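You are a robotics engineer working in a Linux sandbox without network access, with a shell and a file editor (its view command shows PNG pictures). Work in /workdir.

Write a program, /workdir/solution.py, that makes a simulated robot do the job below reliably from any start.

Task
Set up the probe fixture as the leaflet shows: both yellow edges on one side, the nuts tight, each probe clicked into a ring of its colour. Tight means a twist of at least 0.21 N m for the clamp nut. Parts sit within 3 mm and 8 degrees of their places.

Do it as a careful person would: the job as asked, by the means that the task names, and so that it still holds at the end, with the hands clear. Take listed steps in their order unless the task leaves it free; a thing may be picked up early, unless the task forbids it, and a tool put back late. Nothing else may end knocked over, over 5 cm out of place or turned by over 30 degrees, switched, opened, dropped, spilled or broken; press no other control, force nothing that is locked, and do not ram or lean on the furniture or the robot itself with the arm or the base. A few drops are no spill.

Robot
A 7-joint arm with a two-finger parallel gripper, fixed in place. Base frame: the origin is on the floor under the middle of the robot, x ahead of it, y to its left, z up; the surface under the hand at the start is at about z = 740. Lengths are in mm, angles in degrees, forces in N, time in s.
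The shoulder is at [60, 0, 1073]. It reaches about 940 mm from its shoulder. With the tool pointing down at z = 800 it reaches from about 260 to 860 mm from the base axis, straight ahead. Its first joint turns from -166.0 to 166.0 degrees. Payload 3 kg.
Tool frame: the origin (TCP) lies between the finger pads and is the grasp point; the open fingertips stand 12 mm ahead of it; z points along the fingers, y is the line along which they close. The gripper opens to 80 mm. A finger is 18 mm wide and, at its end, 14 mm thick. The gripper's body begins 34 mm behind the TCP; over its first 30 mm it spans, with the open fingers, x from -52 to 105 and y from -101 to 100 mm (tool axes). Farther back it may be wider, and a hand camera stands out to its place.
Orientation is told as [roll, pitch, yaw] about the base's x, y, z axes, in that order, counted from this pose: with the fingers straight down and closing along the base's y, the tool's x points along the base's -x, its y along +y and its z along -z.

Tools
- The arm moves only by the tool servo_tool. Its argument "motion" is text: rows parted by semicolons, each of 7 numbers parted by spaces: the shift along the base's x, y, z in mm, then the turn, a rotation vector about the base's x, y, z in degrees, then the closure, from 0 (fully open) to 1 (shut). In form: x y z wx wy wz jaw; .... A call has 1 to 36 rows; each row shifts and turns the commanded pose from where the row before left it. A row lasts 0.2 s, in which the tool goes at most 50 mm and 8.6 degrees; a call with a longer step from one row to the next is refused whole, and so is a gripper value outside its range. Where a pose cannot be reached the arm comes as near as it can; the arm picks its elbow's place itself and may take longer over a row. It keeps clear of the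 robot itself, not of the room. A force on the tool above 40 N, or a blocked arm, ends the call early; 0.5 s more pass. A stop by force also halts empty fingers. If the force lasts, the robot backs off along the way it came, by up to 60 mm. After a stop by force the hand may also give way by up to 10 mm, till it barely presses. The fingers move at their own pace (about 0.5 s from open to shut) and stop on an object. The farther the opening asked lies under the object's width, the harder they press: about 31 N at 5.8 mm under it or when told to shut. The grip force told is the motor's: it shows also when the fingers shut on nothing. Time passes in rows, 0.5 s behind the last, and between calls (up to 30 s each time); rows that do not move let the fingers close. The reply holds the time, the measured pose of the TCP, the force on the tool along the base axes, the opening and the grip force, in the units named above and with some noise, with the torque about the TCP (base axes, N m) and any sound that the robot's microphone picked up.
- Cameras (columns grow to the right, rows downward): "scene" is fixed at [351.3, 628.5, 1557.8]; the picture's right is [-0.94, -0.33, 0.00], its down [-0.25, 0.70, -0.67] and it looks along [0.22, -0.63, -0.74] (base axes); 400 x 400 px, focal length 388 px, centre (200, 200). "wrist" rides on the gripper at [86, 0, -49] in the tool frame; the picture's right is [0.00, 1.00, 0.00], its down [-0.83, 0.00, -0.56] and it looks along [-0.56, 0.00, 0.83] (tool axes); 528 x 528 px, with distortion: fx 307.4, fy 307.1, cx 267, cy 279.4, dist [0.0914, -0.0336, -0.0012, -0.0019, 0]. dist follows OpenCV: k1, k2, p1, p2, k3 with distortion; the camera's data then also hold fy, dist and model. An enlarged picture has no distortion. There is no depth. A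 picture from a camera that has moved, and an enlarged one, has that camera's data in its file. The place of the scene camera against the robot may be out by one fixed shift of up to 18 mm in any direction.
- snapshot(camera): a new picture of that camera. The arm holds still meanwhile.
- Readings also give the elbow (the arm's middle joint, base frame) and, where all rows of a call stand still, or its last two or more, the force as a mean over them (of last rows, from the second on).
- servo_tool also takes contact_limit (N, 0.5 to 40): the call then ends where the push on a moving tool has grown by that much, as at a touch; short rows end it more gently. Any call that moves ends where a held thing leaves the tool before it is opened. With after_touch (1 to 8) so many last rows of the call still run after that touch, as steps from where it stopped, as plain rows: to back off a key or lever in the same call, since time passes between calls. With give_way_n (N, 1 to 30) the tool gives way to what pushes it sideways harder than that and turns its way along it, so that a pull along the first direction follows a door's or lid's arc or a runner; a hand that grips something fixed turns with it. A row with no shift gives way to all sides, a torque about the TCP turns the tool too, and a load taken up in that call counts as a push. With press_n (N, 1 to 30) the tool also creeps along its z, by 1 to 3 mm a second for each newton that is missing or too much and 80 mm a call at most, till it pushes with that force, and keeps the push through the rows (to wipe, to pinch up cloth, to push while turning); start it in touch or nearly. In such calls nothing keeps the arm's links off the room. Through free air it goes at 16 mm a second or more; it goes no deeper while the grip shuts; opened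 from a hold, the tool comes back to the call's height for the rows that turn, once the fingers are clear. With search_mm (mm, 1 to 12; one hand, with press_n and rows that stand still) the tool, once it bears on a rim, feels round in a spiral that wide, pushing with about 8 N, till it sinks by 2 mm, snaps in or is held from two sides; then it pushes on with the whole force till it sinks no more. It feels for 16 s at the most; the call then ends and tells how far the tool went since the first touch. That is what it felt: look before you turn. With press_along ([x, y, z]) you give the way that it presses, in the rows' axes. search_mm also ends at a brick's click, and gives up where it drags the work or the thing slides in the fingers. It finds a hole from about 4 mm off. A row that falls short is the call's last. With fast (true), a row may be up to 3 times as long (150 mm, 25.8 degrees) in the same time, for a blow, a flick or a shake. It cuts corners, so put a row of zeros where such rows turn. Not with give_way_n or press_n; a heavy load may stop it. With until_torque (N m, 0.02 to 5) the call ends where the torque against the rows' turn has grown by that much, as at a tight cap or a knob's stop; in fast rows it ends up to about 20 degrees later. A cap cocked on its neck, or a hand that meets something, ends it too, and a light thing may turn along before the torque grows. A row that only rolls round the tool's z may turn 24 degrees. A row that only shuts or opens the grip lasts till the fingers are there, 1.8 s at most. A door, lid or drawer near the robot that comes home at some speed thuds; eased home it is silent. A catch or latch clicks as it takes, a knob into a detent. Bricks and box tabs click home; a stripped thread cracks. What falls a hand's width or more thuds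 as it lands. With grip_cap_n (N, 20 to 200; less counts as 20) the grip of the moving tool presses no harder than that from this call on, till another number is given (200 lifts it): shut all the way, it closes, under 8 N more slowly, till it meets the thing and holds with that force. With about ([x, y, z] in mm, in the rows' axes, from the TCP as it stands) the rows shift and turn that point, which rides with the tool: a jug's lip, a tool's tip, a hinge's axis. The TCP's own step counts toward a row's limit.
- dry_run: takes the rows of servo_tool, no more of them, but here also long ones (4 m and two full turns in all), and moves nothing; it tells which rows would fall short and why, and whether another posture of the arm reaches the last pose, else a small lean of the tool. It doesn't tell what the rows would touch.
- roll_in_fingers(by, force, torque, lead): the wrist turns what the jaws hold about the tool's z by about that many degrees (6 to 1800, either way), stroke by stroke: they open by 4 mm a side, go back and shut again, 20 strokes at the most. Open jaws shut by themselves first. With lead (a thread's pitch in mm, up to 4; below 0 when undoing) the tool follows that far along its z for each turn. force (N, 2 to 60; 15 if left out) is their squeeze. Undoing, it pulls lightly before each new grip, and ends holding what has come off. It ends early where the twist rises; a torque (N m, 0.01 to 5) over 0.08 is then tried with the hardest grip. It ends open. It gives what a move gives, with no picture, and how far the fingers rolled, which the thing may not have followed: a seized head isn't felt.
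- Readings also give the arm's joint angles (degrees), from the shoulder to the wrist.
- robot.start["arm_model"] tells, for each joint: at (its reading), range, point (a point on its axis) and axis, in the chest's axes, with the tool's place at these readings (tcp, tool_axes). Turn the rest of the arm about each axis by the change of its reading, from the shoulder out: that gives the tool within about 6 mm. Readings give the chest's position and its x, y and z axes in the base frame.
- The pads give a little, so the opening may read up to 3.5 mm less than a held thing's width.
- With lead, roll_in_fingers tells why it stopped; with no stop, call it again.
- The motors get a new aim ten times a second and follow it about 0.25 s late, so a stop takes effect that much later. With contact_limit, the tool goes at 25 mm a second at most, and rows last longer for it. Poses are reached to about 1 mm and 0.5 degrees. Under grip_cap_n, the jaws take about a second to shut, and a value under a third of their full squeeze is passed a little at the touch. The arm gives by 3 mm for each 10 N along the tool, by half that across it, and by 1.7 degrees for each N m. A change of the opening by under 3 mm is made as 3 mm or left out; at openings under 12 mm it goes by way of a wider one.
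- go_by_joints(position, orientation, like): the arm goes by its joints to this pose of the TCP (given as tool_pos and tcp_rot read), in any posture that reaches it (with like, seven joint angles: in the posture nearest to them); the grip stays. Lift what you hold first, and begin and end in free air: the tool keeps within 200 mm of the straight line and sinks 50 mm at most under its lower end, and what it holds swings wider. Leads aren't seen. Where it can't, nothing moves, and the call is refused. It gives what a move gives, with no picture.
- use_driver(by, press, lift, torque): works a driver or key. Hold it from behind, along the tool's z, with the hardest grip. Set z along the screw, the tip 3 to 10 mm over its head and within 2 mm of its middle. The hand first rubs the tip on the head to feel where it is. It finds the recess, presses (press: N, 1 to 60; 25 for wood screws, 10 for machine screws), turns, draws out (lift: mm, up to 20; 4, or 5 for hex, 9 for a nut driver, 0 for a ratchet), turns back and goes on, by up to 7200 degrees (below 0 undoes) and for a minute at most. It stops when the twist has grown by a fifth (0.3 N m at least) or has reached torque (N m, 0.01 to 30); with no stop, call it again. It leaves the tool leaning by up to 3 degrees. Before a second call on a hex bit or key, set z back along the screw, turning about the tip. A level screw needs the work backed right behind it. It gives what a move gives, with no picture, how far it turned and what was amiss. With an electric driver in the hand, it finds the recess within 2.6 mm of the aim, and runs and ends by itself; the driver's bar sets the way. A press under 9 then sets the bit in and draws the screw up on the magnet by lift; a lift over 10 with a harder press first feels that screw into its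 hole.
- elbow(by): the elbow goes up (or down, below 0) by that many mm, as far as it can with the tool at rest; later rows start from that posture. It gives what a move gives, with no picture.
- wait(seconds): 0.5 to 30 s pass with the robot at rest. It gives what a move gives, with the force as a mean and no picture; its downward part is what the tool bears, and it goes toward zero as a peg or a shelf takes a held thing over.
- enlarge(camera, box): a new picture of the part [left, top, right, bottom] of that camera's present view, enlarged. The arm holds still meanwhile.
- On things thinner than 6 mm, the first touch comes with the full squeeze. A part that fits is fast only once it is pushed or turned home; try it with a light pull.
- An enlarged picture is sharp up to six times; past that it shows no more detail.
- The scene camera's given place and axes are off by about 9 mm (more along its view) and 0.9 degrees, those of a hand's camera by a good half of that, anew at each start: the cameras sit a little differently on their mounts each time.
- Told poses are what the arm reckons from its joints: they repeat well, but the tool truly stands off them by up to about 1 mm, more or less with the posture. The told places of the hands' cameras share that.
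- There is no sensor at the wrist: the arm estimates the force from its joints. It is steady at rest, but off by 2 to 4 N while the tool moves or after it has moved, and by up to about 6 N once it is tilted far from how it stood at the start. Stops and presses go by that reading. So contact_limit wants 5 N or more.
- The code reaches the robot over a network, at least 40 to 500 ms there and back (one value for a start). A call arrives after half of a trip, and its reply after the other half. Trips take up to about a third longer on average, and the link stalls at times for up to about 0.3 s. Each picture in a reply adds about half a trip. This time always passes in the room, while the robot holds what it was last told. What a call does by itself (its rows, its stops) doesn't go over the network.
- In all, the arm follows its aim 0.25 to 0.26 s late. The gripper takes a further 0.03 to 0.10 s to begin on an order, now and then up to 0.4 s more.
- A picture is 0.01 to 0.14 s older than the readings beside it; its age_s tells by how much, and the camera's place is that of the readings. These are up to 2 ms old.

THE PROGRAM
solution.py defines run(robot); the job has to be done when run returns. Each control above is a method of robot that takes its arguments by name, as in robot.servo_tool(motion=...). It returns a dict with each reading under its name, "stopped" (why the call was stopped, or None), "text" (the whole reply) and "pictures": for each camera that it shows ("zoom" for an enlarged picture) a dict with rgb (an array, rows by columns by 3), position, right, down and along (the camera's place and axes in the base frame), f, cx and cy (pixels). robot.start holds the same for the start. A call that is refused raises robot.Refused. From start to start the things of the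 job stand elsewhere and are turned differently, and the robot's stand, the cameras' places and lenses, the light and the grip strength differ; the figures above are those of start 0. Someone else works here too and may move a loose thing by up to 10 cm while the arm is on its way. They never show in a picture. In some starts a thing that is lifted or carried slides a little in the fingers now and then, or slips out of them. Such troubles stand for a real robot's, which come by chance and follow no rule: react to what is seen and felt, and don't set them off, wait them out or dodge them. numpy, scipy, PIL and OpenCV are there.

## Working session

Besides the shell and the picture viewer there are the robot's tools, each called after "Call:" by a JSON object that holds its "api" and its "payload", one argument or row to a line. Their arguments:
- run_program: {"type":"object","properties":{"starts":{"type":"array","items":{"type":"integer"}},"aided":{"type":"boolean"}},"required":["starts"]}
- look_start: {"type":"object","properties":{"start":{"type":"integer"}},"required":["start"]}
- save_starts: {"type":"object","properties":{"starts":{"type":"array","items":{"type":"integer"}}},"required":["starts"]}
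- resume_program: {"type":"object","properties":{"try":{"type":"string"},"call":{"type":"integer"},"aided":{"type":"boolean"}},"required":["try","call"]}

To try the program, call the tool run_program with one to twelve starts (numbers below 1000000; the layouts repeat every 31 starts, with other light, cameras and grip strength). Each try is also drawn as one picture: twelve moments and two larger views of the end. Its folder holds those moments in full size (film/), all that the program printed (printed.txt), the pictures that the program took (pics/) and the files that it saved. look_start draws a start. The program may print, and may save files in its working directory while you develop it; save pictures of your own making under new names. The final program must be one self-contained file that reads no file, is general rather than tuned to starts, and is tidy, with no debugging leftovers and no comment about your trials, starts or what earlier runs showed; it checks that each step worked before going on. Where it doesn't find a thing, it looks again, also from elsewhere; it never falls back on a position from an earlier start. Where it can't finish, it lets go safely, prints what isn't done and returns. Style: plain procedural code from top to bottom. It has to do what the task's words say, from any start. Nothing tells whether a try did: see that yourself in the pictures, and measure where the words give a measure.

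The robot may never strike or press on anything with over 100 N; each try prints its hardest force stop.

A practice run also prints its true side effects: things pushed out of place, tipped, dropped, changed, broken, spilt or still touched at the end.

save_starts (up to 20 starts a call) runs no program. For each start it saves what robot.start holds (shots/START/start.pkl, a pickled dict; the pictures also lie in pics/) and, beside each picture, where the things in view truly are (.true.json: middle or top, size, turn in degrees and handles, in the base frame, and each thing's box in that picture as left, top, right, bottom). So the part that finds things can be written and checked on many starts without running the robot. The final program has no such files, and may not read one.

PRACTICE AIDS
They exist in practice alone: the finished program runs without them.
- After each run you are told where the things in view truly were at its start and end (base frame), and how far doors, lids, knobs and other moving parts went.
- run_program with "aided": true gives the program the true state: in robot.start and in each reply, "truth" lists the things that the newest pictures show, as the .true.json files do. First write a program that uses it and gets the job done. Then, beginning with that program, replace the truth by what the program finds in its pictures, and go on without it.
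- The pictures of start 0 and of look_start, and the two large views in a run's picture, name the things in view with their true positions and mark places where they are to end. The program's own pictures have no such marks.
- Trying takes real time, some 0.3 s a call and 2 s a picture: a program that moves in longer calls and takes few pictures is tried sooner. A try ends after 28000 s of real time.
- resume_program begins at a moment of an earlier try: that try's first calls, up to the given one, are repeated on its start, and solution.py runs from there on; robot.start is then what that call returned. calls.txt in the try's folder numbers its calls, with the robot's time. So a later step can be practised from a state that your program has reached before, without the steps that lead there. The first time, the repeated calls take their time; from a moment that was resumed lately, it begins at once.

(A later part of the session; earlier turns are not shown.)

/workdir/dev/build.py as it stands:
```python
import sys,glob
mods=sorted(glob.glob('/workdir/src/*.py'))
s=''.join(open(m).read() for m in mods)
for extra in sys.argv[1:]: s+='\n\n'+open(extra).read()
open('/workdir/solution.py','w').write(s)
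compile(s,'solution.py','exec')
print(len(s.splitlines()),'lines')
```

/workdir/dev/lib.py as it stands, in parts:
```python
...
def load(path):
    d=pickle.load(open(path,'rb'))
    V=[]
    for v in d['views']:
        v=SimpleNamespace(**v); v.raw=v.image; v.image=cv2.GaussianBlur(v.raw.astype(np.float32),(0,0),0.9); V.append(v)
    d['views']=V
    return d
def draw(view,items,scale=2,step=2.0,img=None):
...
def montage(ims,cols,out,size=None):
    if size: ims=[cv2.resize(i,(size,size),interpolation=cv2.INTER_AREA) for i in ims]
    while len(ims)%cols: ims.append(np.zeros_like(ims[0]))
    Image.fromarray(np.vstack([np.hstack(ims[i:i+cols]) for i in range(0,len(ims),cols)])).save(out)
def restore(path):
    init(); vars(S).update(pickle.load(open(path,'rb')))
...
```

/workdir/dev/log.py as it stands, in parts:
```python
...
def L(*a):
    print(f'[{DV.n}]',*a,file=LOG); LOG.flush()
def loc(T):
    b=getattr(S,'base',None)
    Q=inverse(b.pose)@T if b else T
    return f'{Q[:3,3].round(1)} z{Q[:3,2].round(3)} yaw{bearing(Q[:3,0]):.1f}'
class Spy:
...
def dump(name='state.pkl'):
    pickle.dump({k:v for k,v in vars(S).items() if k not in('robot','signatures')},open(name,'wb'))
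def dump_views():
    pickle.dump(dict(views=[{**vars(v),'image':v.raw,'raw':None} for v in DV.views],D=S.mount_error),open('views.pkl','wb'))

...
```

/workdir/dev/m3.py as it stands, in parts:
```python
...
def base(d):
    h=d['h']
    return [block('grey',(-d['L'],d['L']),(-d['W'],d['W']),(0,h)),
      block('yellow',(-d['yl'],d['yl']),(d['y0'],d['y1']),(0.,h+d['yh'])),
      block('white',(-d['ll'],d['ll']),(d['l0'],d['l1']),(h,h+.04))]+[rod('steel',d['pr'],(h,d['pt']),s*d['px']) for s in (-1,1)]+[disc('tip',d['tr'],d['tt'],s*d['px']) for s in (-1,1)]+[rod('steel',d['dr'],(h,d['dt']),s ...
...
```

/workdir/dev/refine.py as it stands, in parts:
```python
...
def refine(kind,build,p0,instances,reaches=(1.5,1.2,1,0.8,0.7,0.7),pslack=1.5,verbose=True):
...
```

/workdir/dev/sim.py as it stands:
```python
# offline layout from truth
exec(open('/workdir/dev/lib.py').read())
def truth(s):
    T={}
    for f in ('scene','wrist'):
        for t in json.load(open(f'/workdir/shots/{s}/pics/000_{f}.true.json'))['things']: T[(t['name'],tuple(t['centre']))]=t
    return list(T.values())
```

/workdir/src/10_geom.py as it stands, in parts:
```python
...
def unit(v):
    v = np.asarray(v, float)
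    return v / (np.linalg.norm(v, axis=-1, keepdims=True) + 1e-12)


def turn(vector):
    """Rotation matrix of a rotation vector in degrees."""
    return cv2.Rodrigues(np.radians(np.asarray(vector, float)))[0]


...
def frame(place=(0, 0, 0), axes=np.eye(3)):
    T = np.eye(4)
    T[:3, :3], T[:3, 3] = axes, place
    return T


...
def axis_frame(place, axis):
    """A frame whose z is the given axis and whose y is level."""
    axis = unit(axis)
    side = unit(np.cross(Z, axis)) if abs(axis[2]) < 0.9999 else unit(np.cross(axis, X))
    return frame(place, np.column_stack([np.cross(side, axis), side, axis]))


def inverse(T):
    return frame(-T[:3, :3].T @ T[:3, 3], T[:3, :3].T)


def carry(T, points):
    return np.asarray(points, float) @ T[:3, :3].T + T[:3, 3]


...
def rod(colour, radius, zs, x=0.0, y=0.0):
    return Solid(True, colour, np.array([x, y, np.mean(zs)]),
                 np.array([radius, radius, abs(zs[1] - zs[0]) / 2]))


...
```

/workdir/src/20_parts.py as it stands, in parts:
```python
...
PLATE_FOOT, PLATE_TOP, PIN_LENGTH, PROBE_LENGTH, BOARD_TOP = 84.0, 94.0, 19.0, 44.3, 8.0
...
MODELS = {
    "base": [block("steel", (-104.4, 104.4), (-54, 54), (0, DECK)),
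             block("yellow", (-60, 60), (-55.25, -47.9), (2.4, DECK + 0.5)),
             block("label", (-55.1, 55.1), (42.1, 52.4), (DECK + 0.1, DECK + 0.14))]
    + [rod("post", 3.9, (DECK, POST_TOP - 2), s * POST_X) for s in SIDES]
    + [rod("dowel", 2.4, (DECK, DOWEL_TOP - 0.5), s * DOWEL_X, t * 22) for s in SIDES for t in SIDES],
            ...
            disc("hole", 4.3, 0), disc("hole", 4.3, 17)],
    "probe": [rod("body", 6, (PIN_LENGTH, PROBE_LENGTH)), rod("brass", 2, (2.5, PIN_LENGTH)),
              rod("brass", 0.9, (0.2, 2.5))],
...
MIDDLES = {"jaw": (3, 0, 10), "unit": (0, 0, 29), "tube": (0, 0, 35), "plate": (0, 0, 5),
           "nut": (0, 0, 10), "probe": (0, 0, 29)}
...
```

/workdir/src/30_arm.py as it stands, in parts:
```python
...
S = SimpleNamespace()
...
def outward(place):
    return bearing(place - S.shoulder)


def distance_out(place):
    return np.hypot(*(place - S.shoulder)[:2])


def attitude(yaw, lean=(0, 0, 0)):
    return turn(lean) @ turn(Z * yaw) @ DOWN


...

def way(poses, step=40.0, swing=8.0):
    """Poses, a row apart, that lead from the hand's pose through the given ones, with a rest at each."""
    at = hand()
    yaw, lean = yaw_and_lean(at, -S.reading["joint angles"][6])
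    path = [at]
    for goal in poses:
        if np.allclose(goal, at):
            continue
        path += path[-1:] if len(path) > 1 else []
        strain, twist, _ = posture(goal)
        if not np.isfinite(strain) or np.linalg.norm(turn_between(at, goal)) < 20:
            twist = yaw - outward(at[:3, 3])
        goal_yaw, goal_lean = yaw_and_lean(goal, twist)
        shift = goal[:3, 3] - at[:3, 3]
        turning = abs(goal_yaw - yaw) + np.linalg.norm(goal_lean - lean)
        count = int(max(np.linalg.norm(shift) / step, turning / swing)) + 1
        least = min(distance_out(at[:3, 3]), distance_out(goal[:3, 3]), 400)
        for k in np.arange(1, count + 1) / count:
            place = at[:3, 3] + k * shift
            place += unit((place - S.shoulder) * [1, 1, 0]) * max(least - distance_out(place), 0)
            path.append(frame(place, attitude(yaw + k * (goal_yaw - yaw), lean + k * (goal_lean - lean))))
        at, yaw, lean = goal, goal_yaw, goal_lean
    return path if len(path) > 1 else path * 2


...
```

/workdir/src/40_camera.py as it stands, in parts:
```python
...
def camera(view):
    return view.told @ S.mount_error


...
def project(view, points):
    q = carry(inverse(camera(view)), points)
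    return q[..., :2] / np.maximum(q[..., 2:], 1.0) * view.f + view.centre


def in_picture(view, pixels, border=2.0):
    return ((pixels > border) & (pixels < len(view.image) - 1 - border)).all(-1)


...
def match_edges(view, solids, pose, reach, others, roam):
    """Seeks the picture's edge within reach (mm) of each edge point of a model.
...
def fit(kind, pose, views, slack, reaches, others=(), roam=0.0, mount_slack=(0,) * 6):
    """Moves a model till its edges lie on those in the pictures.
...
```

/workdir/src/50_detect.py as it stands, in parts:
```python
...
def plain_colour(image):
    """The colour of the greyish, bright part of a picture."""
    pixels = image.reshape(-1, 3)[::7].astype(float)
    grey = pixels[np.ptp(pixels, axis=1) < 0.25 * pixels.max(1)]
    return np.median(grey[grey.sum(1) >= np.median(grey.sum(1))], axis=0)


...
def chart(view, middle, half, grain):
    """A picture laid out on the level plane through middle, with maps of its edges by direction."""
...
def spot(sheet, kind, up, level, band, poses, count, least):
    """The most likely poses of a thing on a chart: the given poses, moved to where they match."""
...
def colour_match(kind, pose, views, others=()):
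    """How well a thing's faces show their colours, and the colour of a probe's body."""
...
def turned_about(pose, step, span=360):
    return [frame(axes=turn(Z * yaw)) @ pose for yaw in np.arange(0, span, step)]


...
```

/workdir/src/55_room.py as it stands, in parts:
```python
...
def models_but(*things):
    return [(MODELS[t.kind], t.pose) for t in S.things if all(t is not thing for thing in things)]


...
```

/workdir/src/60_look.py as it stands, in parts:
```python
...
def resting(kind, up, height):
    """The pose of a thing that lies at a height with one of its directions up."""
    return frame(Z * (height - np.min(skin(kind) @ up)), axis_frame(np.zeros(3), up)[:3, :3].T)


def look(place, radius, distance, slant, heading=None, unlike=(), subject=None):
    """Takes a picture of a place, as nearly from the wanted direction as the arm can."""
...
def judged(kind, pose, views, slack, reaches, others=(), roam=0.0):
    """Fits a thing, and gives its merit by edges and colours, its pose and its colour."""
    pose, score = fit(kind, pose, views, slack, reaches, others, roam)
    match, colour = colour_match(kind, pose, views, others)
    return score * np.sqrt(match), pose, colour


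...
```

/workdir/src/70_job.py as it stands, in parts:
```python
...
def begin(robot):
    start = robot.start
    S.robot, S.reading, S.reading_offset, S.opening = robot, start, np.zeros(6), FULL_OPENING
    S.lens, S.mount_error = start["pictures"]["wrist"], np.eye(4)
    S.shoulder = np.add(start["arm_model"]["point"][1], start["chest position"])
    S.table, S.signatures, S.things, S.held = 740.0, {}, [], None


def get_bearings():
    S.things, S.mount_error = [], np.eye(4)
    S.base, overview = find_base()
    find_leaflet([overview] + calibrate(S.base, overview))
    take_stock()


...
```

View /workdir/m.png

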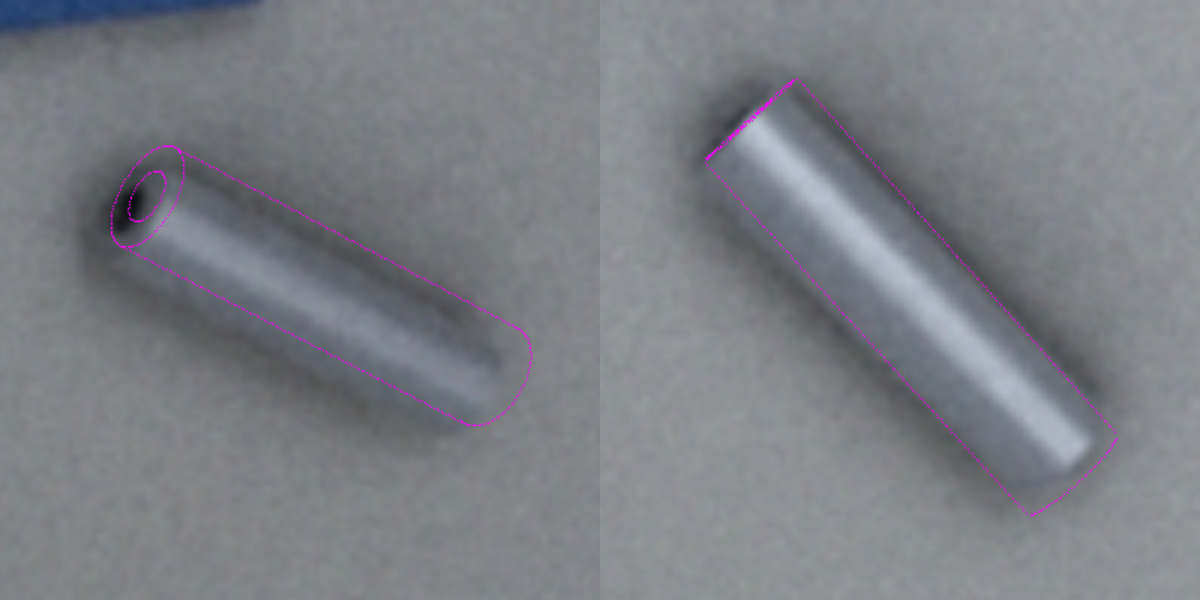

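```bash
cd /workdir; cat > dev/t12.py <<'EOF'
exec(open('/workdir/dev/sim.py').read())
from collections import defaultdict
D=defaultdict(lambda:defaultdict(list))
for s in range(31):
    for t in truth(s):
        k=t['name'].split()[-1]
        D[k][round(t['centre'][2])].append(s)
for k in D:
    print(k,{z:(v if len(v)<14 else len(v)) for z,v in sorted(D[k].items())})
print(truth(1)[0])
EOF
python dev/t12.py; cat dev/data1.py | head -50
```

```text
jaw {750: [0, 2, 5, 8, 14, 16, 20, 20, 24, 25, 29, 30], 754: [13, 19, 21, 26, 27], 755: [3, 7, 10, 18, 23, 27, 28, 30], 756: [1, 6, 11, 28], 757: [9, 12, 21], 758: 30}
tube {748: [1, 7, 15, 21, 26, 26, 28], 775: [0, 0, 2, 3, 4, 5, 9, 9, 10, 11, 14, 18], 783: 42}
unit {774: [10, 17], 775: [1], 776: [19], 777: 27}
plate {765: 31}
nut {748: [6, 17], 749: [3, 12, 22], 751: [15, 21], 752: [13, 20, 28], 753: [0, 12, 13, 28], 756: 48}
probe {746: 28, 748: [14], 749: [9, 18, 23], 754: 212, 771: [25, 29]}
base {794: [7, 15, 19]}
{'name': 'nest jaw', 'centre': [607.0, 303.0, 758.0], 'size': [34.0, 74.0, 20.0], 'yaw': 147.0, 'tilt': 0, 'foot_top_z': [748.0, 768.0]}
import pickle
def run(robot):
    S.robot=robot; S.reading=robot.start; S.reading_offset=np.zeros(6); S.opening=80.; S.mount=NOMINAL_MOUNT; S.mount_error=np.eye(4)
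    S.shoulder=np.array(robot.start['arm_model']['point'][1])+robot.start['chest position']
    out=[]; truth={}
    def rec(tag,v):
        d=dict(vars(v)); d['tag']=tag; d['image']=raw[0]; out.append(d)
    raw=[None]
    en=robot.enlarge
    def enl(**k):
        r=en(**k); raw[0]=r['pictures']['zoom']['rgb']
        for t in r.get('truth',[]): truth[(t['name'],tuple(t['centre']))]=t
        return r
    class Rb:
        def __getattr__(s,n): return enl if n=='enlarge' else getattr(robot,n)
    S.robot=Rb()
    def go(T):
        r=move(T)
        e=hand()[:3,3]-T[:3,3]
        if r['stopped'] or np.abs(e).max()>2: print('off',e,r['stopped'],posture(T)[:2],r['joint angles'])
    S.table=740.; S.signatures={}
    for h in likely_headings():
        c=S.shoulder*[1,1,0]+turn(Z*h)@X*590+Z*752
        go(viewpoint(c,480,h,22))
        v=take(); rec('over',v)
        S.table_colour=plain_colour(v.image)
        f=spot(chart(v,c,360,3.),'base',Z,12,1,turned_about(frame(Z*740),4),2,.1)
        print('heading',round(h),[(round(s,2),T[:2,3].round(),round(bearing(T[:3,0]))) for s,T in f])
        if f and f[0][0]>.45: break
    B,sc=fit('base',f[0][1],[v],[8,8,.1,0,0,3],[8,5,3])
    h=outward(B[:3,3]); c=carry(B,(0,0,35)); V=[]
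    box=carry(B,list(product((-118,118),(-68,68),(0,12)))+[(s*100,0,120) for s in SIDES])
    for dh,sl,dist in ((0,12,300),(-80,32,290),(0,50,260),(80,32,290)):
        go(viewpoint(c,dist,h+dh,sl))
        V.append(take(box)); rec('base',V[-1])
    B,sc=fit('base',B,V,[8,8,5,0,0,2],[8,6,4,3,2,1.5,1,1],calibrate=True)
    print(B[:3,3].round(1),bearing(B[:3,0]),sc,S.mount_error[:3,3].round(2),turn_between(np.eye(4),S.mount_error).round(2))
    set_fingers(80)
    for x,y in ((-440,-90),(-440,130),(-220,130),(-220,-90),(220,-90),(220,130),(440,130),(440,-90)):
        c=carry(B,(x,y,10))
        for sl in (8,14,20,26,32,38,44):
            T=viewpoint(c,380,outward(c),sl)
            if posture(T)[0]<1: break
        go(T)
        rec('tile',take(around(c,165)*[1,1,0]+Z*750))
    pickle.dump(dict(views=out,truth=list(truth.values()),B=B,D=S.mount_error),open('data.pkl','wb'))
```

```bash
cd /workdir; cat > dev/data2.py <<'EOF'
def run(robot):
    truth={}
    class Rb:
        start=robot.start; Refused=robot.Refused
        def __getattr__(s,n):
            f=getattr(robot,n)
            def g(**k):
                r=f(**k)
                for t in r.get('truth',[]): truth[(t['name'],tuple(t['centre']))]=t
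                return r
            return g
    try:
        begin(Spy(Rb())); get_bearings(); dump('s0.pkl')
        for t in list(truth.values()):
            if 'tube' in t['name'] and t['centre'][2]<760:
                L(t); c=np.array(t['centre']); 
                for h,sl,d in ((0,12,250),(0,32,250),(90,32,250),(180,32,250),(-90,32,250),(0,45,200)):
                    try: v=look(c,71,d,sl,outward(c)+h); v.tag=('tube',c)
                    except Trouble as e: L(e)
    except Exception: L(traceback.format_exc())
    dump('end.pkl'); dump_views(); pickle.dump(list(truth.values()),open('truth.pkl','wb'))
EOF
python dev/build.py dev/log.py dev/data2.py
```

```text
1716 lines
```

Call:
{"api": "run_program", "payload": {
  "starts": [1,7,15,21,26,28],
  "aided": true
}}

```text
start 1: the program ran to its end; ended at 97 s after 54 calls; force stops 0; side effects: none; picture: runs/022_start1/film.png
truly, at the start (base frame, mm): nest jaw middle [607.0, 303.0, 758.0], turned 147.0 degrees; spacer tube middle [696.0, 345.0, 783.0], turned 2.0 degrees; nest jaw middle [510.0, 224.0, 756.0], turned -62.0 degrees; spacer tube middle [514.0, 411.0, 748.0], turned -127.0 degrees; master unit middle [618.0, 102.0, 775.0], turned -94.0 degrees; probe plate middle [755.0, 235.0, 765.0], turned -90.0 degrees; clamp nut middle [793.0, -403.0, 756.0], turned 146.0 degrees; clamp nut middle [736.0, -295.0, 756.0], turned -11.0 degrees; brown probe middle [541.0, -411.0, 754.0], turned 77.0 degrees; black probe middle [606.0, -331.0, 754.0], turned -65.0 degrees; grey probe middle [643.0, -433.0, 754.0], turned 62.0 degrees; brown probe middle [598.0, -434.0, 754.0], turned -4.0 degrees; black probe middle [769.0, -482.0, 754.0], turned 57.0 degrees; grey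 probe middle [545.0, -338.0, 754.0], turned 12.0 degrees; red probe middle [576.0, -337.0, 754.0], turned -159.0 degrees; blue probe middle [661.0, -487.0, 754.0], turned -55.0 degrees
truly, at the end (base frame, mm): nest jaw middle [607.0, 303.0, 758.0], turned 147.0 degrees; spacer tube middle [696.0, 345.0, 783.0], turned 2.0 degrees; nest jaw middle [510.0, 224.0, 756.0], turned -62.0 degrees; spacer tube middle [514.0, 411.0, 748.0], turned -127.0 degrees; master unit middle [618.0, 102.0, 775.0], turned -94.0 degrees; probe plate middle [755.0, 235.0, 765.0], turned -90.0 degrees; clamp nut middle [793.0, -403.0, 756.0], turned 146.0 degrees; clamp nut middle [736.0, -295.0, 756.0], turned -11.0 degrees; brown probe middle [541.0, -411.0, 754.0], turned 77.0 degrees; black probe middle [606.0, -331.0, 754.0], turned -65.0 degrees; grey probe middle [643.0, -433.0, 754.0], turned 62.0 degrees; brown probe middle [598.0, -434.0, 754.0], turned -4.0 degrees; black probe middle [769.0, -482.0, 754.0], turned 57.0 degrees; grey probe middle [545.0, -338.0, 754.0], turned 12.0 degrees; red probe middle [576.0, -337.0, 754.0], turned -159.0 degrees; blue probe middle [661.0, -487.0, 754.0], turned -55.0 degrees

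start 7: the program ran to its end; ended at 81 s after 45 calls; force stops 0; side effects: none; picture: runs/022_start7/film.png
truly, at the start (base frame, mm): nest jaw middle [534.0, 334.0, 758.0], turned 74.0 degrees; spacer tube middle [639.0, 451.0, 748.0], turned -4.0 degrees; nest jaw middle [504.0, 242.0, 755.0], turned 30.0 degrees; spacer tube middle [693.0, 204.0, 783.0], turned 175.0 degrees; master unit middle [615.0, 213.0, 777.0], turned -2.0 degrees; probe plate middle [755.0, 285.0, 765.0], turned -90.0 degrees; clamp nut middle [693.0, -272.0, 756.0], turned -80.0 degrees; clamp nut middle [783.0, -353.0, 756.0], turned -82.0 degrees; brown probe middle [610.0, -413.0, 754.0], turned 51.0 degrees; black probe middle [481.0, -198.0, 746.0], turned 12.0 degrees; grey probe middle [604.0, -301.0, 754.0], turned -10.0 degrees; brown probe middle [650.0, -430.0, 754.0], turned 109.0 degrees; grey probe middle [570.0, -346.0, 754.0], turned 73.0 degrees; red probe middle [541.0, -365.0, 754.0], turned 98.0 degrees; blue probe middle [607.0, -363.0, 754.0], turned -30.0 degrees; fixture base middle [620.0, -25.0, 794.0], turned -90.0 degrees
truly, at the end (base frame, mm): nest jaw middle [534.0, 334.0, 758.0], turned 74.0 degrees; spacer tube middle [639.0, 451.0, 748.0], turned -4.0 degrees; nest jaw middle [504.0, 242.0, 755.0], turned 30.0 degrees; probe plate middle [755.0, 285.0, 765.0], turned -90.0 degrees; clamp nut middle [693.0, -272.0, 756.0], turned -80.0 degrees; black probe middle [481.0, -198.0, 746.0], turned 12.0 degrees; grey probe middle [604.0, -301.0, 754.0], turned -10.0 degrees; red probe middle [541.0, -365.0, 754.0], turned 98.0 degrees; blue probe middle [607.0, -363.0, 754.0], turned -30.0 degrees; nest kit board middle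 [660.0, 285.0, 752.0], turned -90.0 degrees

start 15: the program ran to its end; ended at 109 s after 54 calls; force stops 0; side effects: none; picture: runs/022_start15/film.png
truly, at the start (base frame, mm): nest jaw middle [558.0, 374.0, 758.0], turned -16.0 degrees; spacer tube middle [744.0, 443.0, 748.0], turned 178.0 degrees; nest jaw middle [593.0, 295.0, 758.0], turned -87.0 degrees; spacer tube middle [657.0, 302.0, 783.0], turned 134.0 degrees; master unit middle [657.0, 211.0, 777.0], turned -96.0 degrees; probe plate middle [766.0, 285.0, 765.0], turned -90.0 degrees; clamp nut middle [785.0, -466.0, 751.0], turned 5.0 degrees; clamp nut middle [721.0, -262.0, 756.0], turned -46.0 degrees; brown probe middle [579.0, -346.0, 754.0], turned 93.0 degrees; black probe middle [474.0, -172.0, 746.0], turned 24.0 degrees; grey probe middle [556.0, -313.0, 754.0], turned -34.0 degrees; brown probe middle [548.0, -372.0, 754.0], turned 59.0 degrees; black probe middle [676.0, -360.0, 754.0], turned 15.0 degrees; grey probe middle [638.0, -391.0, 754.0], turned 103.0 degrees; red probe middle [602.0, -320.0, 754.0], turned 36.0 degrees; fixture base middle [620.0, -25.0, 794.0], turned -90.0 degrees
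truly, at the end (base frame, mm): nest jaw middle [558.0, 374.0, 758.0], turned -16.0 degrees; spacer tube middle [744.0, 443.0, 748.0], turned 178.0 degrees; nest jaw middle [593.0, 295.0, 758.0], turned -87.0 degrees; spacer tube middle [657.0, 302.0, 783.0], turned 134.0 degrees; master unit middle [657.0, 211.0, 777.0], turned -96.0 degrees; probe plate middle [766.0, 285.0, 765.0], turned -90.0 degrees; nest kit board middle [671.0, 284.0, 752.0], turned -90.0 degrees

start 21: the program ran to its end; ended at 15 s after 11 calls; force stops 0; side effects: none; picture: runs/022_start21/film.png
truly, at the start (base frame, mm): nest jaw middle [496.0, 482.0, 754.0], turned -131.0 degrees; spacer tube middle [843.0, 322.0, 748.0], turned -83.0 degrees; nest jaw middle [511.0, 356.0, 757.0], turned -53.0 degrees; spacer tube middle [697.0, 437.0, 783.0], turned -64.0 degrees; master unit middle [637.0, 291.0, 777.0], turned -58.0 degrees; probe plate middle [755.0, 385.0, 765.0], turned -90.0 degrees; clamp nut middle [758.0, -222.0, 756.0], turned 1.0 degrees; clamp nut middle [745.0, -366.0, 751.0], turned 173.0 degrees; brown probe middle [675.0, -210.0, 754.0], turned 88.0 degrees; black probe middle [532.0, -67.0, 746.0], turned -93.0 degrees; grey probe middle [611.0, -235.0, 754.0], turned 4.0 degrees; brown probe middle [559.0, -328.0, 754.0], turned 70.0 degrees; black probe middle [719.0, -146.0, 754.0], turned -8.0 degrees; grey probe middle [630.0, -347.0, 754.0], turned -67.0 degrees; red probe middle [609.0, -270.0, 754.0], turned 138.0 degrees; blue probe middle [637.0, -290.0, 754.0], turned 55.0 degrees
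truly, at the end (base frame, mm): nest jaw middle [496.0, 482.0, 754.0], turned -131.0 degrees; spacer tube middle [843.0, 322.0, 748.0], turned -83.0 degrees; nest jaw middle [511.0, 356.0, 757.0], turned -53.0 degrees; spacer tube middle [697.0, 437.0, 783.0], turned -64.0 degrees; master unit middle [637.0, 291.0, 777.0], turned -58.0 degrees; probe plate middle [755.0, 385.0, 765.0], turned -90.0 degrees; clamp nut middle [758.0, -222.0, 756.0], turned 1.0 degrees; clamp nut middle [745.0, -366.0, 751.0], turned 173.0 degrees; brown probe middle [675.0, -210.0, 754.0], turned 88.0 degrees; black probe middle [532.0, -67.0, 746.0], turned -93.0 degrees; grey probe middle [611.0, -235.0, 754.0], turned 4.0 degrees; brown probe middle [559.0, -328.0, 754.0], turned 70.0 degrees; black probe middle [719.0, -146.0, 754.0], turned -8.0 degrees; grey probe middle [630.0, -347.0, 754.0], turned -67.0 degrees; red probe middle [609.0, -270.0, 754.0], turned 138.0 degrees; blue probe middle [637.0, -290.0, 754.0], turned 55.0 degrees

start 26: the program ran to its end; ended at 137 s after 72 calls; force stops 0; side effects: none; picture: runs/022_start26/film.png
truly, at the start (base frame, mm): nest jaw middle [211.0, 555.0, 754.0], turned 4.0 degrees; spacer tube middle [222.0, 784.0, 748.0], turned -136.0 degrees; nest jaw middle [306.0, 613.0, 758.0], turned -49.0 degrees; spacer tube middle [145.0, 600.0, 748.0], turned -45.0 degrees; master unit middle [388.0, 588.0, 777.0], turned 28.0 degrees; probe plate middle [403.0, 735.0, 765.0], turned -45.0 degrees; clamp nut middle [774.0, 265.0, 756.0], turned -11.0 degrees; clamp nut middle [827.0, 359.0, 756.0], turned -149.0 degrees; brown probe middle [807.0, 214.0, 754.0], turned 59.0 degrees; black probe middle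 [615.0, 199.0, 754.0], turned 67.0 degrees; grey probe middle [836.0, 160.0, 754.0], turned 150.0 degrees; brown probe middle [711.0, 170.0, 754.0], turned 114.0 degrees; black probe middle [846.0, 201.0, 754.0], turned 100.0 degrees; grey probe middle [762.0, 159.0, 754.0], turned 123.0 degrees; red probe middle [794.0, 137.0, 754.0], turned 55.0 degrees; blue probe middle [722.0, 136.0, 754.0], turned 58.0 degrees
truly, at the end (base frame, mm): nest jaw middle [211.0, 555.0, 754.0], turned 4.0 degrees; spacer tube middle [222.0, 784.0, 748.0], turned -136.0 degrees; nest jaw middle [306.0, 613.0, 758.0], turned -49.0 degrees; spacer tube middle [145.0, 600.0, 748.0], turned -45.0 degrees; master unit middle [388.0, 588.0, 777.0], turned 28.0 degrees; probe plate middle [403.0, 735.0, 765.0], turned -45.0 degrees; clamp nut middle [774.0, 265.0, 756.0], turned -11.0 degrees; clamp nut middle [827.0, 359.0, 756.0], turned -149.0 degrees; black probe middle [615.0, 199.0, 754.0], turned 67.0 degrees; brown probe middle [711.0, 170.0, 754.0], turned 114.0 degrees; black probe middle [846.0, 201.0, 754.0], turned 100.0 degrees; grey probe middle [762.0, 159.0, 754.0], turned 123.0 degrees; blue probe middle [722.0, 136.0, 754.0], turned 58.0 degrees; nest kit board middle [336.0, 668.0, 752.0], turned -45.0 degrees; fixture base middle [527.0, 421.0, 794.0], turned -45.0 degrees

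start 28: the program ran to its end; ended at 67 s after 42 calls; force stops 0; side effects: none; picture: runs/022_start28/film.png
truly, at the start (base frame, mm): nest jaw middle [499.0, 314.0, 755.0], turned 97.0 degrees; spacer tube middle [605.0, 399.0, 748.0], turned -8.0 degrees; nest jaw middle [503.0, 211.0, 756.0], turned -118.0 degrees; spacer tube middle [685.0, 120.0, 783.0], turned 20.0 degrees; master unit middle [615.0, 163.0, 777.0], turned -2.0 degrees; probe plate middle [755.0, 235.0, 765.0], turned -90.0 degrees; clamp nut middle [681.0, -243.0, 753.0], turned 1.0 degrees; clamp nut middle [772.0, -513.0, 752.0], turned -111.0 degrees; brown probe middle [602.0, -416.0, 754.0], turned 87.0 degrees; black probe middle [422.0, -217.0, 746.0], turned 70.0 degrees; grey probe middle [553.0, -385.0, 754.0], turned 56.0 degrees; brown probe middle [622.0, -343.0, 754.0], turned -62.0 degrees; black probe middle [685.0, -341.0, 754.0], turned 10.0 degrees; grey probe middle [660.0, -409.0, 754.0], turned -1.0 degrees; red probe middle [457.0, -481.0, 746.0], turned -179.0 degrees; blue probe middle [675.0, -474.0, 754.0], turned 4.0 degrees
truly, at the end (base frame, mm): nest jaw middle [499.0, 314.0, 755.0], turned 97.0 degrees; spacer tube middle [605.0, 399.0, 748.0], turned -8.0 degrees; nest jaw middle [503.0, 211.0, 756.0], turned -118.0 degrees; spacer tube middle [685.0, 120.0, 783.0], turned 20.0 degrees; master unit middle [615.0, 163.0, 777.0], turned -2.0 degrees; probe plate middle [755.0, 235.0, 765.0], turned -90.0 degrees; clamp nut middle [681.0, -243.0, 753.0], turned 1.0 degrees; clamp nut middle [772.0, -513.0, 752.0], turned -111.0 degrees; brown probe middle [602.0, -416.0, 754.0], turned 87.0 degrees; black probe middle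 [422.0, -217.0, 746.0], turned 70.0 degrees; grey probe middle [553.0, -385.0, 754.0], turned 56.0 degrees; brown probe middle [622.0, -343.0, 754.0], turned -62.0 degrees; black probe middle [685.0, -341.0, 754.0], turned 10.0 degrees; grey probe middle [660.0, -409.0, 754.0], turned -1.0 degrees; red probe middle [457.0, -481.0, 746.0], turned -179.0 degrees; blue probe middle [675.0, -474.0, 754.0], turned 4.0 degrees
```

```bash
cd /workdir; tail -5 runs/022_start21/log.txt | cut -c1-200; cat > dev/t13.py <<'EOF'
exec(open('/workdir/dev/lib.py').read())
ims=[]
for s in (1,7,15,26,28):
    V=load(f'runs/022_start{s}/views.pkl')['views']
    T=[v for v in V if hasattr(v,'tag')]
    print(s,len(T),[ (t['centre'],t['size'],t['yaw'],t['tilt']) for t in pickle.load(open(f'runs/022_start{s}/truth.pkl','rb')) if 'tube' in t['name']])
    ims+=[T[k].raw for k in (0,1,2,5)]
V=load(f'runs/022_start21/views.pkl')['views']
ims+=[v.raw for v in V[:4]]
montage(ims,6,'m.png',300)
EOF
python dev/t13.py
```

```text
           ~~~~~~~~~~~~^^
Refused: row 10 steps farther than a row can; nothing moved

1 6 [([696.0, 345.0, 783.0], [18.0, 18.0, 70.0], 2.0, 0), ([514.0, 411.0, 748.0], [18.0, 18.0, 70.0], -127.0, 90)]
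7 6 [([639.0, 451.0, 748.0], [18.0, 18.0, 70.0], -4.0, 90), ([693.0, 204.0, 783.0], [18.0, 18.0, 70.0], 175.0, 0)]
15 6 [([744.0, 443.0, 748.0], [18.0, 18.0, 70.0], 178.0, 90), ([657.0, 302.0, 783.0], [18.0, 18.0, 70.0], 134.0, 0)]
26 12 [([222.0, 784.0, 748.0], [18.0, 18.0, 70.0], -136.0, 90), ([145.0, 600.0, 748.0], [18.0, 18.0, 70.0], -45.0, 90)]
28 6 [([605.0, 399.0, 748.0], [18.0, 18.0, 70.0], -8.0, 90), ([685.0, 120.0, 783.0], [18.0, 18.0, 70.0], 20.0, 0)]
```

View /workdir/m.png

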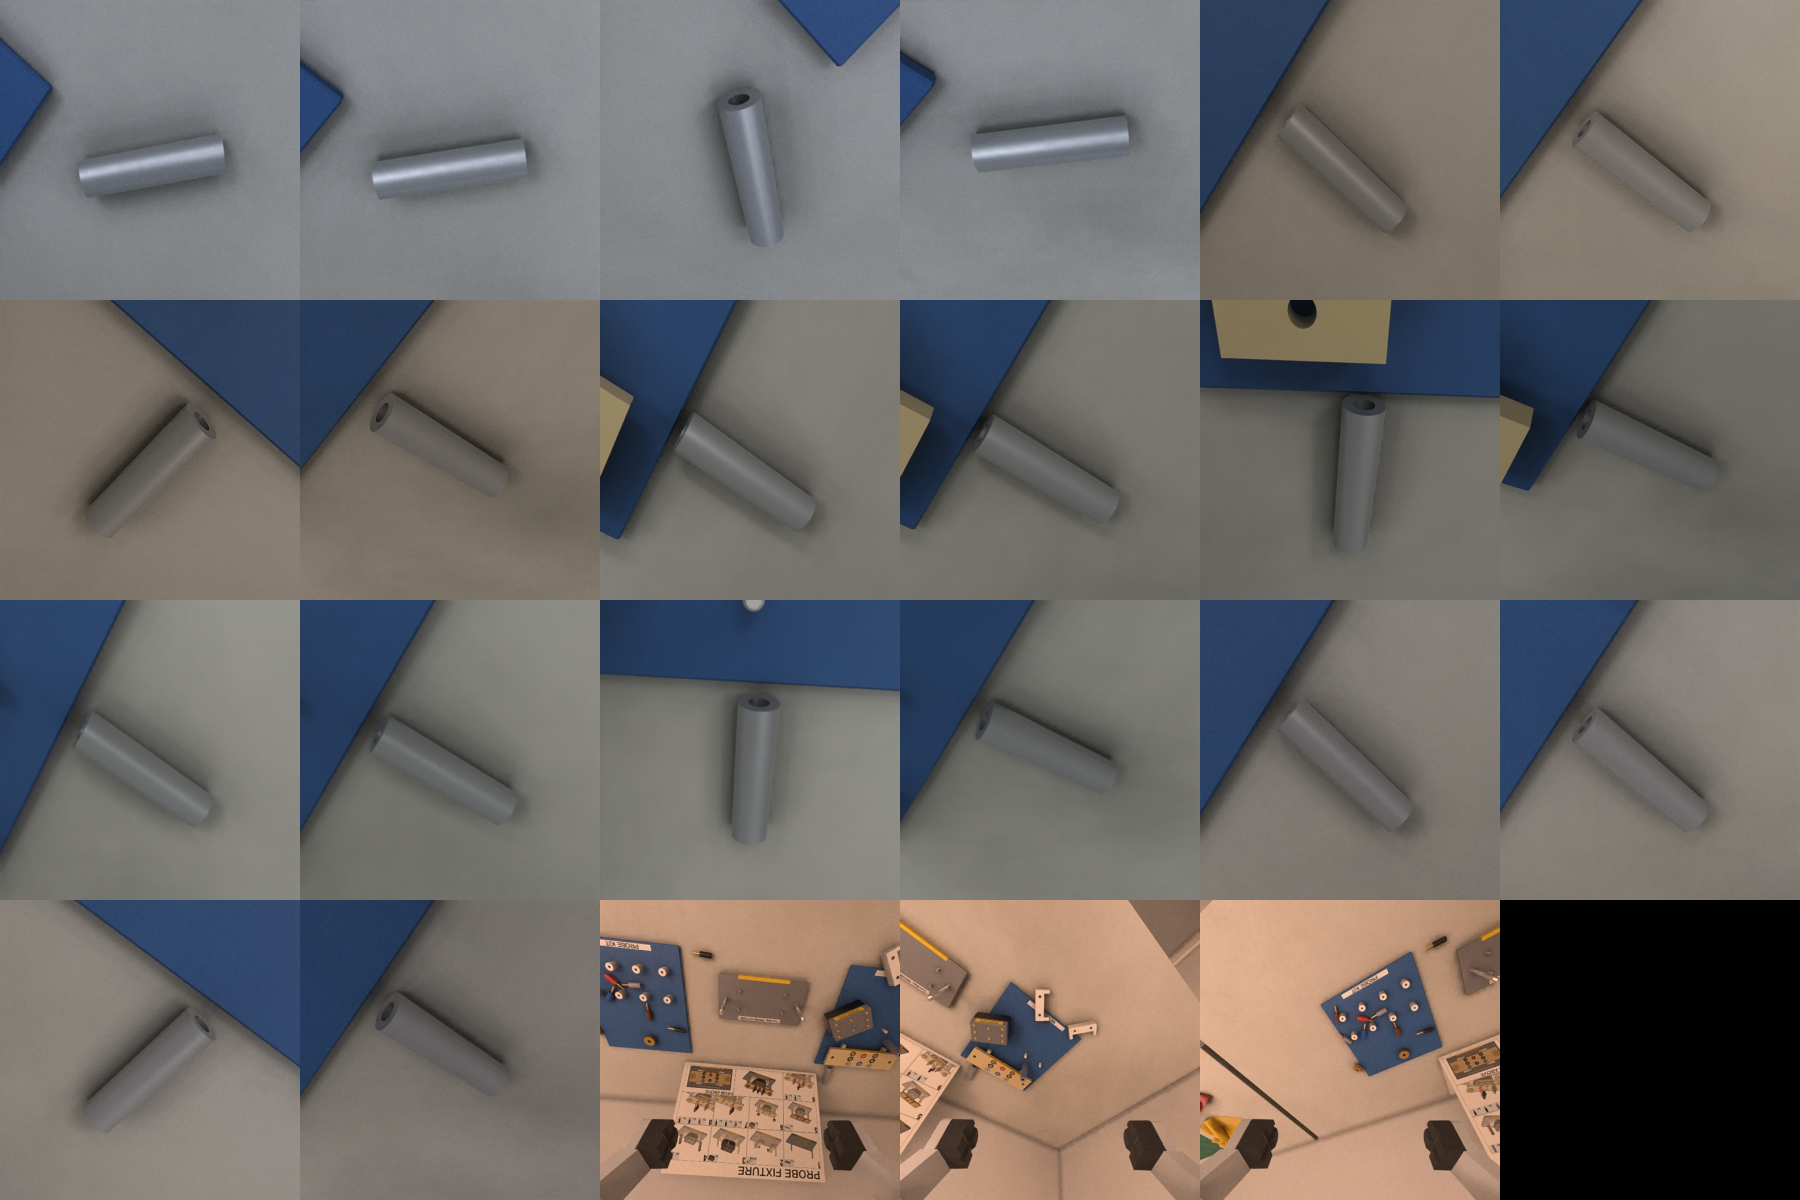

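```bash
cd /workdir; for s in 7 15 26 28; do grep survey runs/022_start$s/log.txt | sed 's/base:1.00 leaflet:1.00//; s/[a-z]* board:1.00//g' | awk '{printf "%s %s %s %s :",$1,$3,$4,$5; for(i=5;i<=NF;i++) if($i ~ /tube/) printf " %s",$i; print ""}'; done
cat > dev/t14.py <<'EOF'
exec(open('/workdir/dev/lib.py').read())
ims=[]
for s in (1,7,15,26,28):
    restore(f'runs/022_start{s}/end.pkl'); S.things=[t for t in S.things if not t.loose]
    V=load(f'runs/022_start{s}/views.pkl')['views']
    for t in pickle.load(open(f'runs/022_start{s}/truth.pkl','rb')):
        if 'tube' in t['name'] and t['tilt']>45:
            c=np.array(t['centre'])+[0,0,.5]; T=[v for v in V if hasattr(v,'tag') and np.allclose(v.tag[1],t['centre'])]
            best=[]
            for yaw in (t['yaw'],t['yaw']+90):
                ax=turn(Z*yaw)@X; P=axis_frame(c-35*ax,ax)
                best.append((fit('tube',P,T,[2,2,2,2,2,2],[2,1.5,1,.7],models_but())[::-1]))
            sc,P=max(best,key=lambda b:b[0])
            print(s,round(sc,2),(carry(P,MIDDLES['tube'])-c).round(1),'single',[ (round(fit('tube',P,[v],[3,3,.2,.3,.3,4],[2.5,1.5,1,.7],models_but(),roam=6)[1],2),round(colour_match('tube',P,[v])[0],2)) for v in T])
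            for v in T[:3]:
                pts,nor,clear=match_edges(v,MODELS['tube'],P,.7,models_but(),0); print('    clear',np.percentile(clear,[10,25,50,75]).round(2),'noise',np.median(np.abs(v.image-cv2.GaussianBlur(v.image,(0,0),2))).round(2),end='')
            print()
            for v in V:
                if not hasattr(v,'tag') and v.n>15 and in_picture(v,project(v,c),25):
                    S.table_colour=plain_colour(v.image)
                    sh=chart(v,c*[1,1,0]+Z*750,60,2.0); f=spot(sh,'tube',X,0,9,turned_about(resting('tube',X,S.table+6),8,180),1,.05)
                    print('    survey',v.n,round(f[0][0],2),(carry(f[0][1],MIDDLES['tube'])-c).round(),[round(judged('tube',p,[v],[3,3,3,6,6,6],[2.5,2,1.5,1.2])[0],2) for p in (f[0][1],P)])
            ims.append(draw(T[1],[('tube',P)],1,3))
montage(ims,3,'m.png')
EOF
python dev/t14.py
```

```text
[18] [315. 40. 0.] :
[21] [-315. 40. 0.] : tube:0.89
[24] [ 120. -130. : tube:0.89
[27] [-120. -130. 0.] : tube:0.89 tube:0.61
[18] [315. 40. 0.] :
[21] [-315. 40. 0.] : tube:0.70
[24] [ 120. -130. : tube:0.70
[27] [-120. -130. 0.] : tube:0.70
[30] [ 430. -140. : tube:0.70 tube:0.42
[33] [-430. -140. 0.] : tube:0.70 tube:0.42
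[36] [ 0. 90. : tube:0.70 tube:0.42
[18] [315. 40. 0.] :
[21] [-315. 40. 0.] : tube:0.50
[24] [ 120. -130. : tube:0.50
[27] [-120. -130. 0.] : tube:0.50
[30] [ 430. -140. : tube:0.50
[33] [-430. -140. 0.] : tube:0.50 tube:0.48
[36] [ 0. 90. : tube:0.50 tube:0.48
[18] [315. 40. 0.] : tube:0.47
[21] [-315. 40. 0.] : tube:0.47 tube:0.74 tube:0.69
[24] [ 120. -130. : tube:0.74 tube:0.69
1 0.56 [-0.9 -1.2 -1.3] single [(0.93, 0.86), (0.84, 0.82), (0.87, 0.97), (0.8, 1.01), (0.88, 0.99), (0.95, 0.83)]
    clear [0.   0.28 1.   1.  ] noise 0.62    clear [0.   0.   0.35 1.  ] noise 0.62    clear [0.   0.41 0.88 1.  ] noise 0.61
    survey 21 0.48 [ 5. -5.  5.] [np.float64(0.42), np.float64(0.45)]
    survey 33 0.6 [-0. -2.  5.] [np.float64(0.44), np.float64(0.58)]
7 0.78 [ 1.  -0.9 -0.4] single [(0.65, 0.67), (0.82, 0.77), (0.77, 0.93), (0.56, 0.93), (0.91, 0.82), (0.9, 0.88)]
    clear [0.02 0.11 0.68 1.  ] noise 0.45    clear [0.15 0.33 1.   1.  ] noise 0.46    clear [0.09 0.27 0.99 1.  ] noise 0.45
    survey 21 0.44 [ 2. -5.  6.] [np.float64(0.8), np.float64(0.81)]
15 0.81 [-1.3  0.9 -0.5] single [(0.85, 0.71), (0.82, 0.78), (0.89, 0.96), (0.84, 0.81), (0.76, 0.86), (0.76, 0.88)]
    clear [0.18 0.45 1.   1.  ] noise 0.25    clear [0.16 0.34 0.95 1.  ] noise 0.25    clear [0.26 0.53 1.   1.  ] noise 0.25
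    survey 21 0.44 [-3. -3.  6.] [np.float64(0.72), np.float64(0.72)]
26 0.72 [-0.4  0.3 -2. ] single [(0.69, 0.74), (0.67, 0.85), (0.85, 0.94), (0.53, 0.65), (0.71, 0.87), (0.74, 0.93)]
    clear [0.08 0.17 0.84 1.  ] noise 0.22    clear [0.03 0.1  0.58 1.  ] noise 0.22    clear [0.24 0.35 1.   1.  ] noise 0.22
    survey 21 0.42 [ 3. -4.  5.] [np.float64(0.74), np.float64(0.75)]
    survey 33 0.46 [-4. -4.  5.] [np.float64(0.45), np.float64(0.57)]
26 0.77 [ 0.4  0.2 -1.5] single [(0.88, 0.56), (0.85, 0.85), (0.72, 0.74), (0.86, 0.87), (0.8, 0.87), (0.73, 0.98)]
    clear [0.14 0.53 0.91 1.  ] noise 0.24    clear [0.1  0.81 1.   1.  ] noise 0.23    clear [0.   0.06 1.   1.  ] noise 0.25
    survey 21 0.55 [-0. -0.  5.] [np.float64(0.49), np.float64(0.46)]
    survey 33 0.66 [-2.  1.  5.] [np.float64(0.61), np.float64(0.61)]
28 0.8 [ 0.3 -0.8 -0.9] single [(0.7, 0.7), (0.74, 0.87), (0.77, 0.89), (0.65, 0.95), (0.86, 0.94), (0.87, 0.95)]
    clear [0.08 0.2  0.85 1.  ] noise 0.5    clear [0.08 0.18 0.74 1.  ] noise 0.5    clear [0.09 0.26 0.77 1.  ] noise 0.5
    survey 21 0.5 [ 2. -5.  6.] [np.float64(0.76), np.float64(0.75)]
```

```bash
cd /workdir; python - <<'EOF'
import re
def sub(path,a,b,cnt=1):
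    s=open(path).read(); assert a in s,(path,a); open(path,'w').write(s.replace(a,b,cnt))
sub('src/50_detect.py','''    """The colour of the greyish, bright part of a picture."""
    pixels = image.reshape(-1, 3)[::7].astype(float)
    grey = pixels[np.ptp(pixels, axis=1) < 0.25 * pixels.max(1)]
''','''    """The colour of the table: of the brighter half of a picture, but for the blue boards."""
    pixels = image.reshape(-1, 3)[::7].astype(float)
    grey = pixels[pixels[:, 2] <= max(1.7, np.percentile(pixels[:, 2] / (pixels[:, 0] + 1), 5)) * (pixels[:, 0] + 1)]
''')
sub('src/30_arm.py','''        shift = goal[:3, 3] - at[:3, 3]
        turning = abs(goal_yaw - yaw) + np.linalg.norm(goal_lean - lean)
        count = int(max(np.linalg.norm(shift) / step, turning / swing)) + 1
        least = min(distance_out(at[:3, 3]), distance_out(goal[:3, 3]), 400)
        for k in np.arange(1, count + 1) / count:
            place = at[:3, 3] + k * shift
            place += unit((place - S.shoulder) * [1, 1, 0]) * max(least - distance_out(place), 0)
            path.append(frame(place, attitude(yaw + k * (goal_yaw - yaw), lean + k * (goal_lean - lean))))
''','''        turning = abs(goal_yaw - yaw) + np.linalg.norm(goal_lean - lean)
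        length = 50 * np.linalg.norm(np.diff(skirting(at, goal, 50), axis=0), axis=1).max()
        count = int(max(length / step, turning / swing)) + 1
        for place, k in zip(skirting(at, goal, count)[1:], np.arange(1, count + 1) / count):
            path.append(frame(place, attitude(yaw + k * (goal_yaw - yaw), lean + k * (goal_lean - lean))))
''')
sub('src/30_arm.py','''def way(poses''','''def skirting(start, goal, count):
    """Places on the straight line between two poses, but not too near the robot."""
    places = np.linspace(start[:3, 3], goal[:3, 3], count + 1)
    radial = (places - S.shoulder) * [1, 1, 0]
    out = np.linalg.norm(radial, axis=1, keepdims=True)
    return places + unit(radial) * np.maximum(min(out[0, 0], out[-1, 0], 400) - out, 0)


def way(poses''')
sub('src/20_parts.py','''    "probe": [rod("body", 6, (PIN_LENGTH, PROBE_LENGTH)),''','''    "probe": [rod("body", 6, (PIN_LENGTH, PROBE_LENGTH)),''')
EOF
cat > dev/r5.py <<'EOF'
exec(open('/workdir/dev/refine.py').read())
restore('runs/021_start6/end.pkl'); D=S.mount_error; B=S.base.pose
V={v.n:v for v in load('runs/021_start6/views.pkl')['views']}
plate=[t for t in S.things if t.kind=='plate'][0]
print(loc(plate.pose))
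ims=[]
for n in (326,329,332,340,343,346,349,367,370,373,384,387,390,393):
    if n not in V: continue
    v=V[n]; P,s=fit('plate',plate.pose,[v],[1,1,1,.1,.1,.3],[2,1.5,1,.7],[(MODELS['probe'],plate.pose@frame((-33,18,-9)))],roam=4)
    print(n,round(s,2),(P[:3,3]-plate.pose[:3,3]).round(2),end=' | ')
    p,s=fit('probe',P@frame((-33,18,-9)),[v],[.1,.1,3,.3,.3,0],[2.5,1.5,1,.7],[(MODELS['plate'],P)])
    print(round(s,2),(inverse(P)@p)[:3,3].round(2))
    im=draw(v,[('probe',P@frame((-33,18,-9))),('plate',P,(0,255,0))],3,.3); c=(project(v,carry(P,(-33,18,22)))*3).astype(int); r=int(24*3*v.f/np.linalg.norm(camera(v)[:3,3]-carry(P,(-33,18,22))))
    im=np.pad(im,((r,r),(r,r),(0,0))); ims.append(cv2.resize(im[c[1]:c[1]+2*r,c[0]:c[0]+2*r],(400,400),interpolation=cv2.INTER_AREA))
montage(ims[:8],4,'m.png')
EOF
python dev/r5.py
```

```text
[ 0.6 -0.5 85.1] z[ 0. -0.  1.] yaw-0
326 0.9 [-0.45  1.03  0.07] | 0.83 [-32.99  17.98 -10.46]
329 0.92 [-0.47  0.78 -0.22] | 0.83 [-32.99  17.99 -10.44]
332 0.93 [-0.77  1.71 -0.53] | 0.75 [-33.    18.   -10.23]
340 0.97 [-0.69  1.7  -0.74] | 0.82 [-33.04  18.   -10.02]
343 0.93 [-0.81  1.67 -0.62] | 0.79 [-33.04  18.    -9.94]
346 0.85 [-0.64  1.45 -0.27] | 0.65 [-33.    17.99 -11.24]
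349 0.9 [-0.96  1.35 -1.09] | 0.81 [-33.07  18.03  -9.19]
367 0.98 [-0.99  1.57 -0.4 ] | 0.82 [-33.01  18.    -9.97]
370 0.94 [-1.02  1.56 -0.61] | 0.86 [-33.    18.    -9.95]
373 0.95 [-0.69  1.76 -0.45] | 0.69 [-33.    18.   -10.73]
384 0.98 [-0.56  1.56 -0.73] | 0.82 [-33.02  18.   -10.25]
387 0.93 [-1.    1.59 -0.51] | 0.8 [-33.02  18.   -10.12]
390 0.86 [-1.02  1.26 -0.27] | 0.65 [-33.    17.99 -11.44]
393 0.9 [-1.09  1.46 -0.97] | 0.8 [-33.04  18.    -9.59]
```

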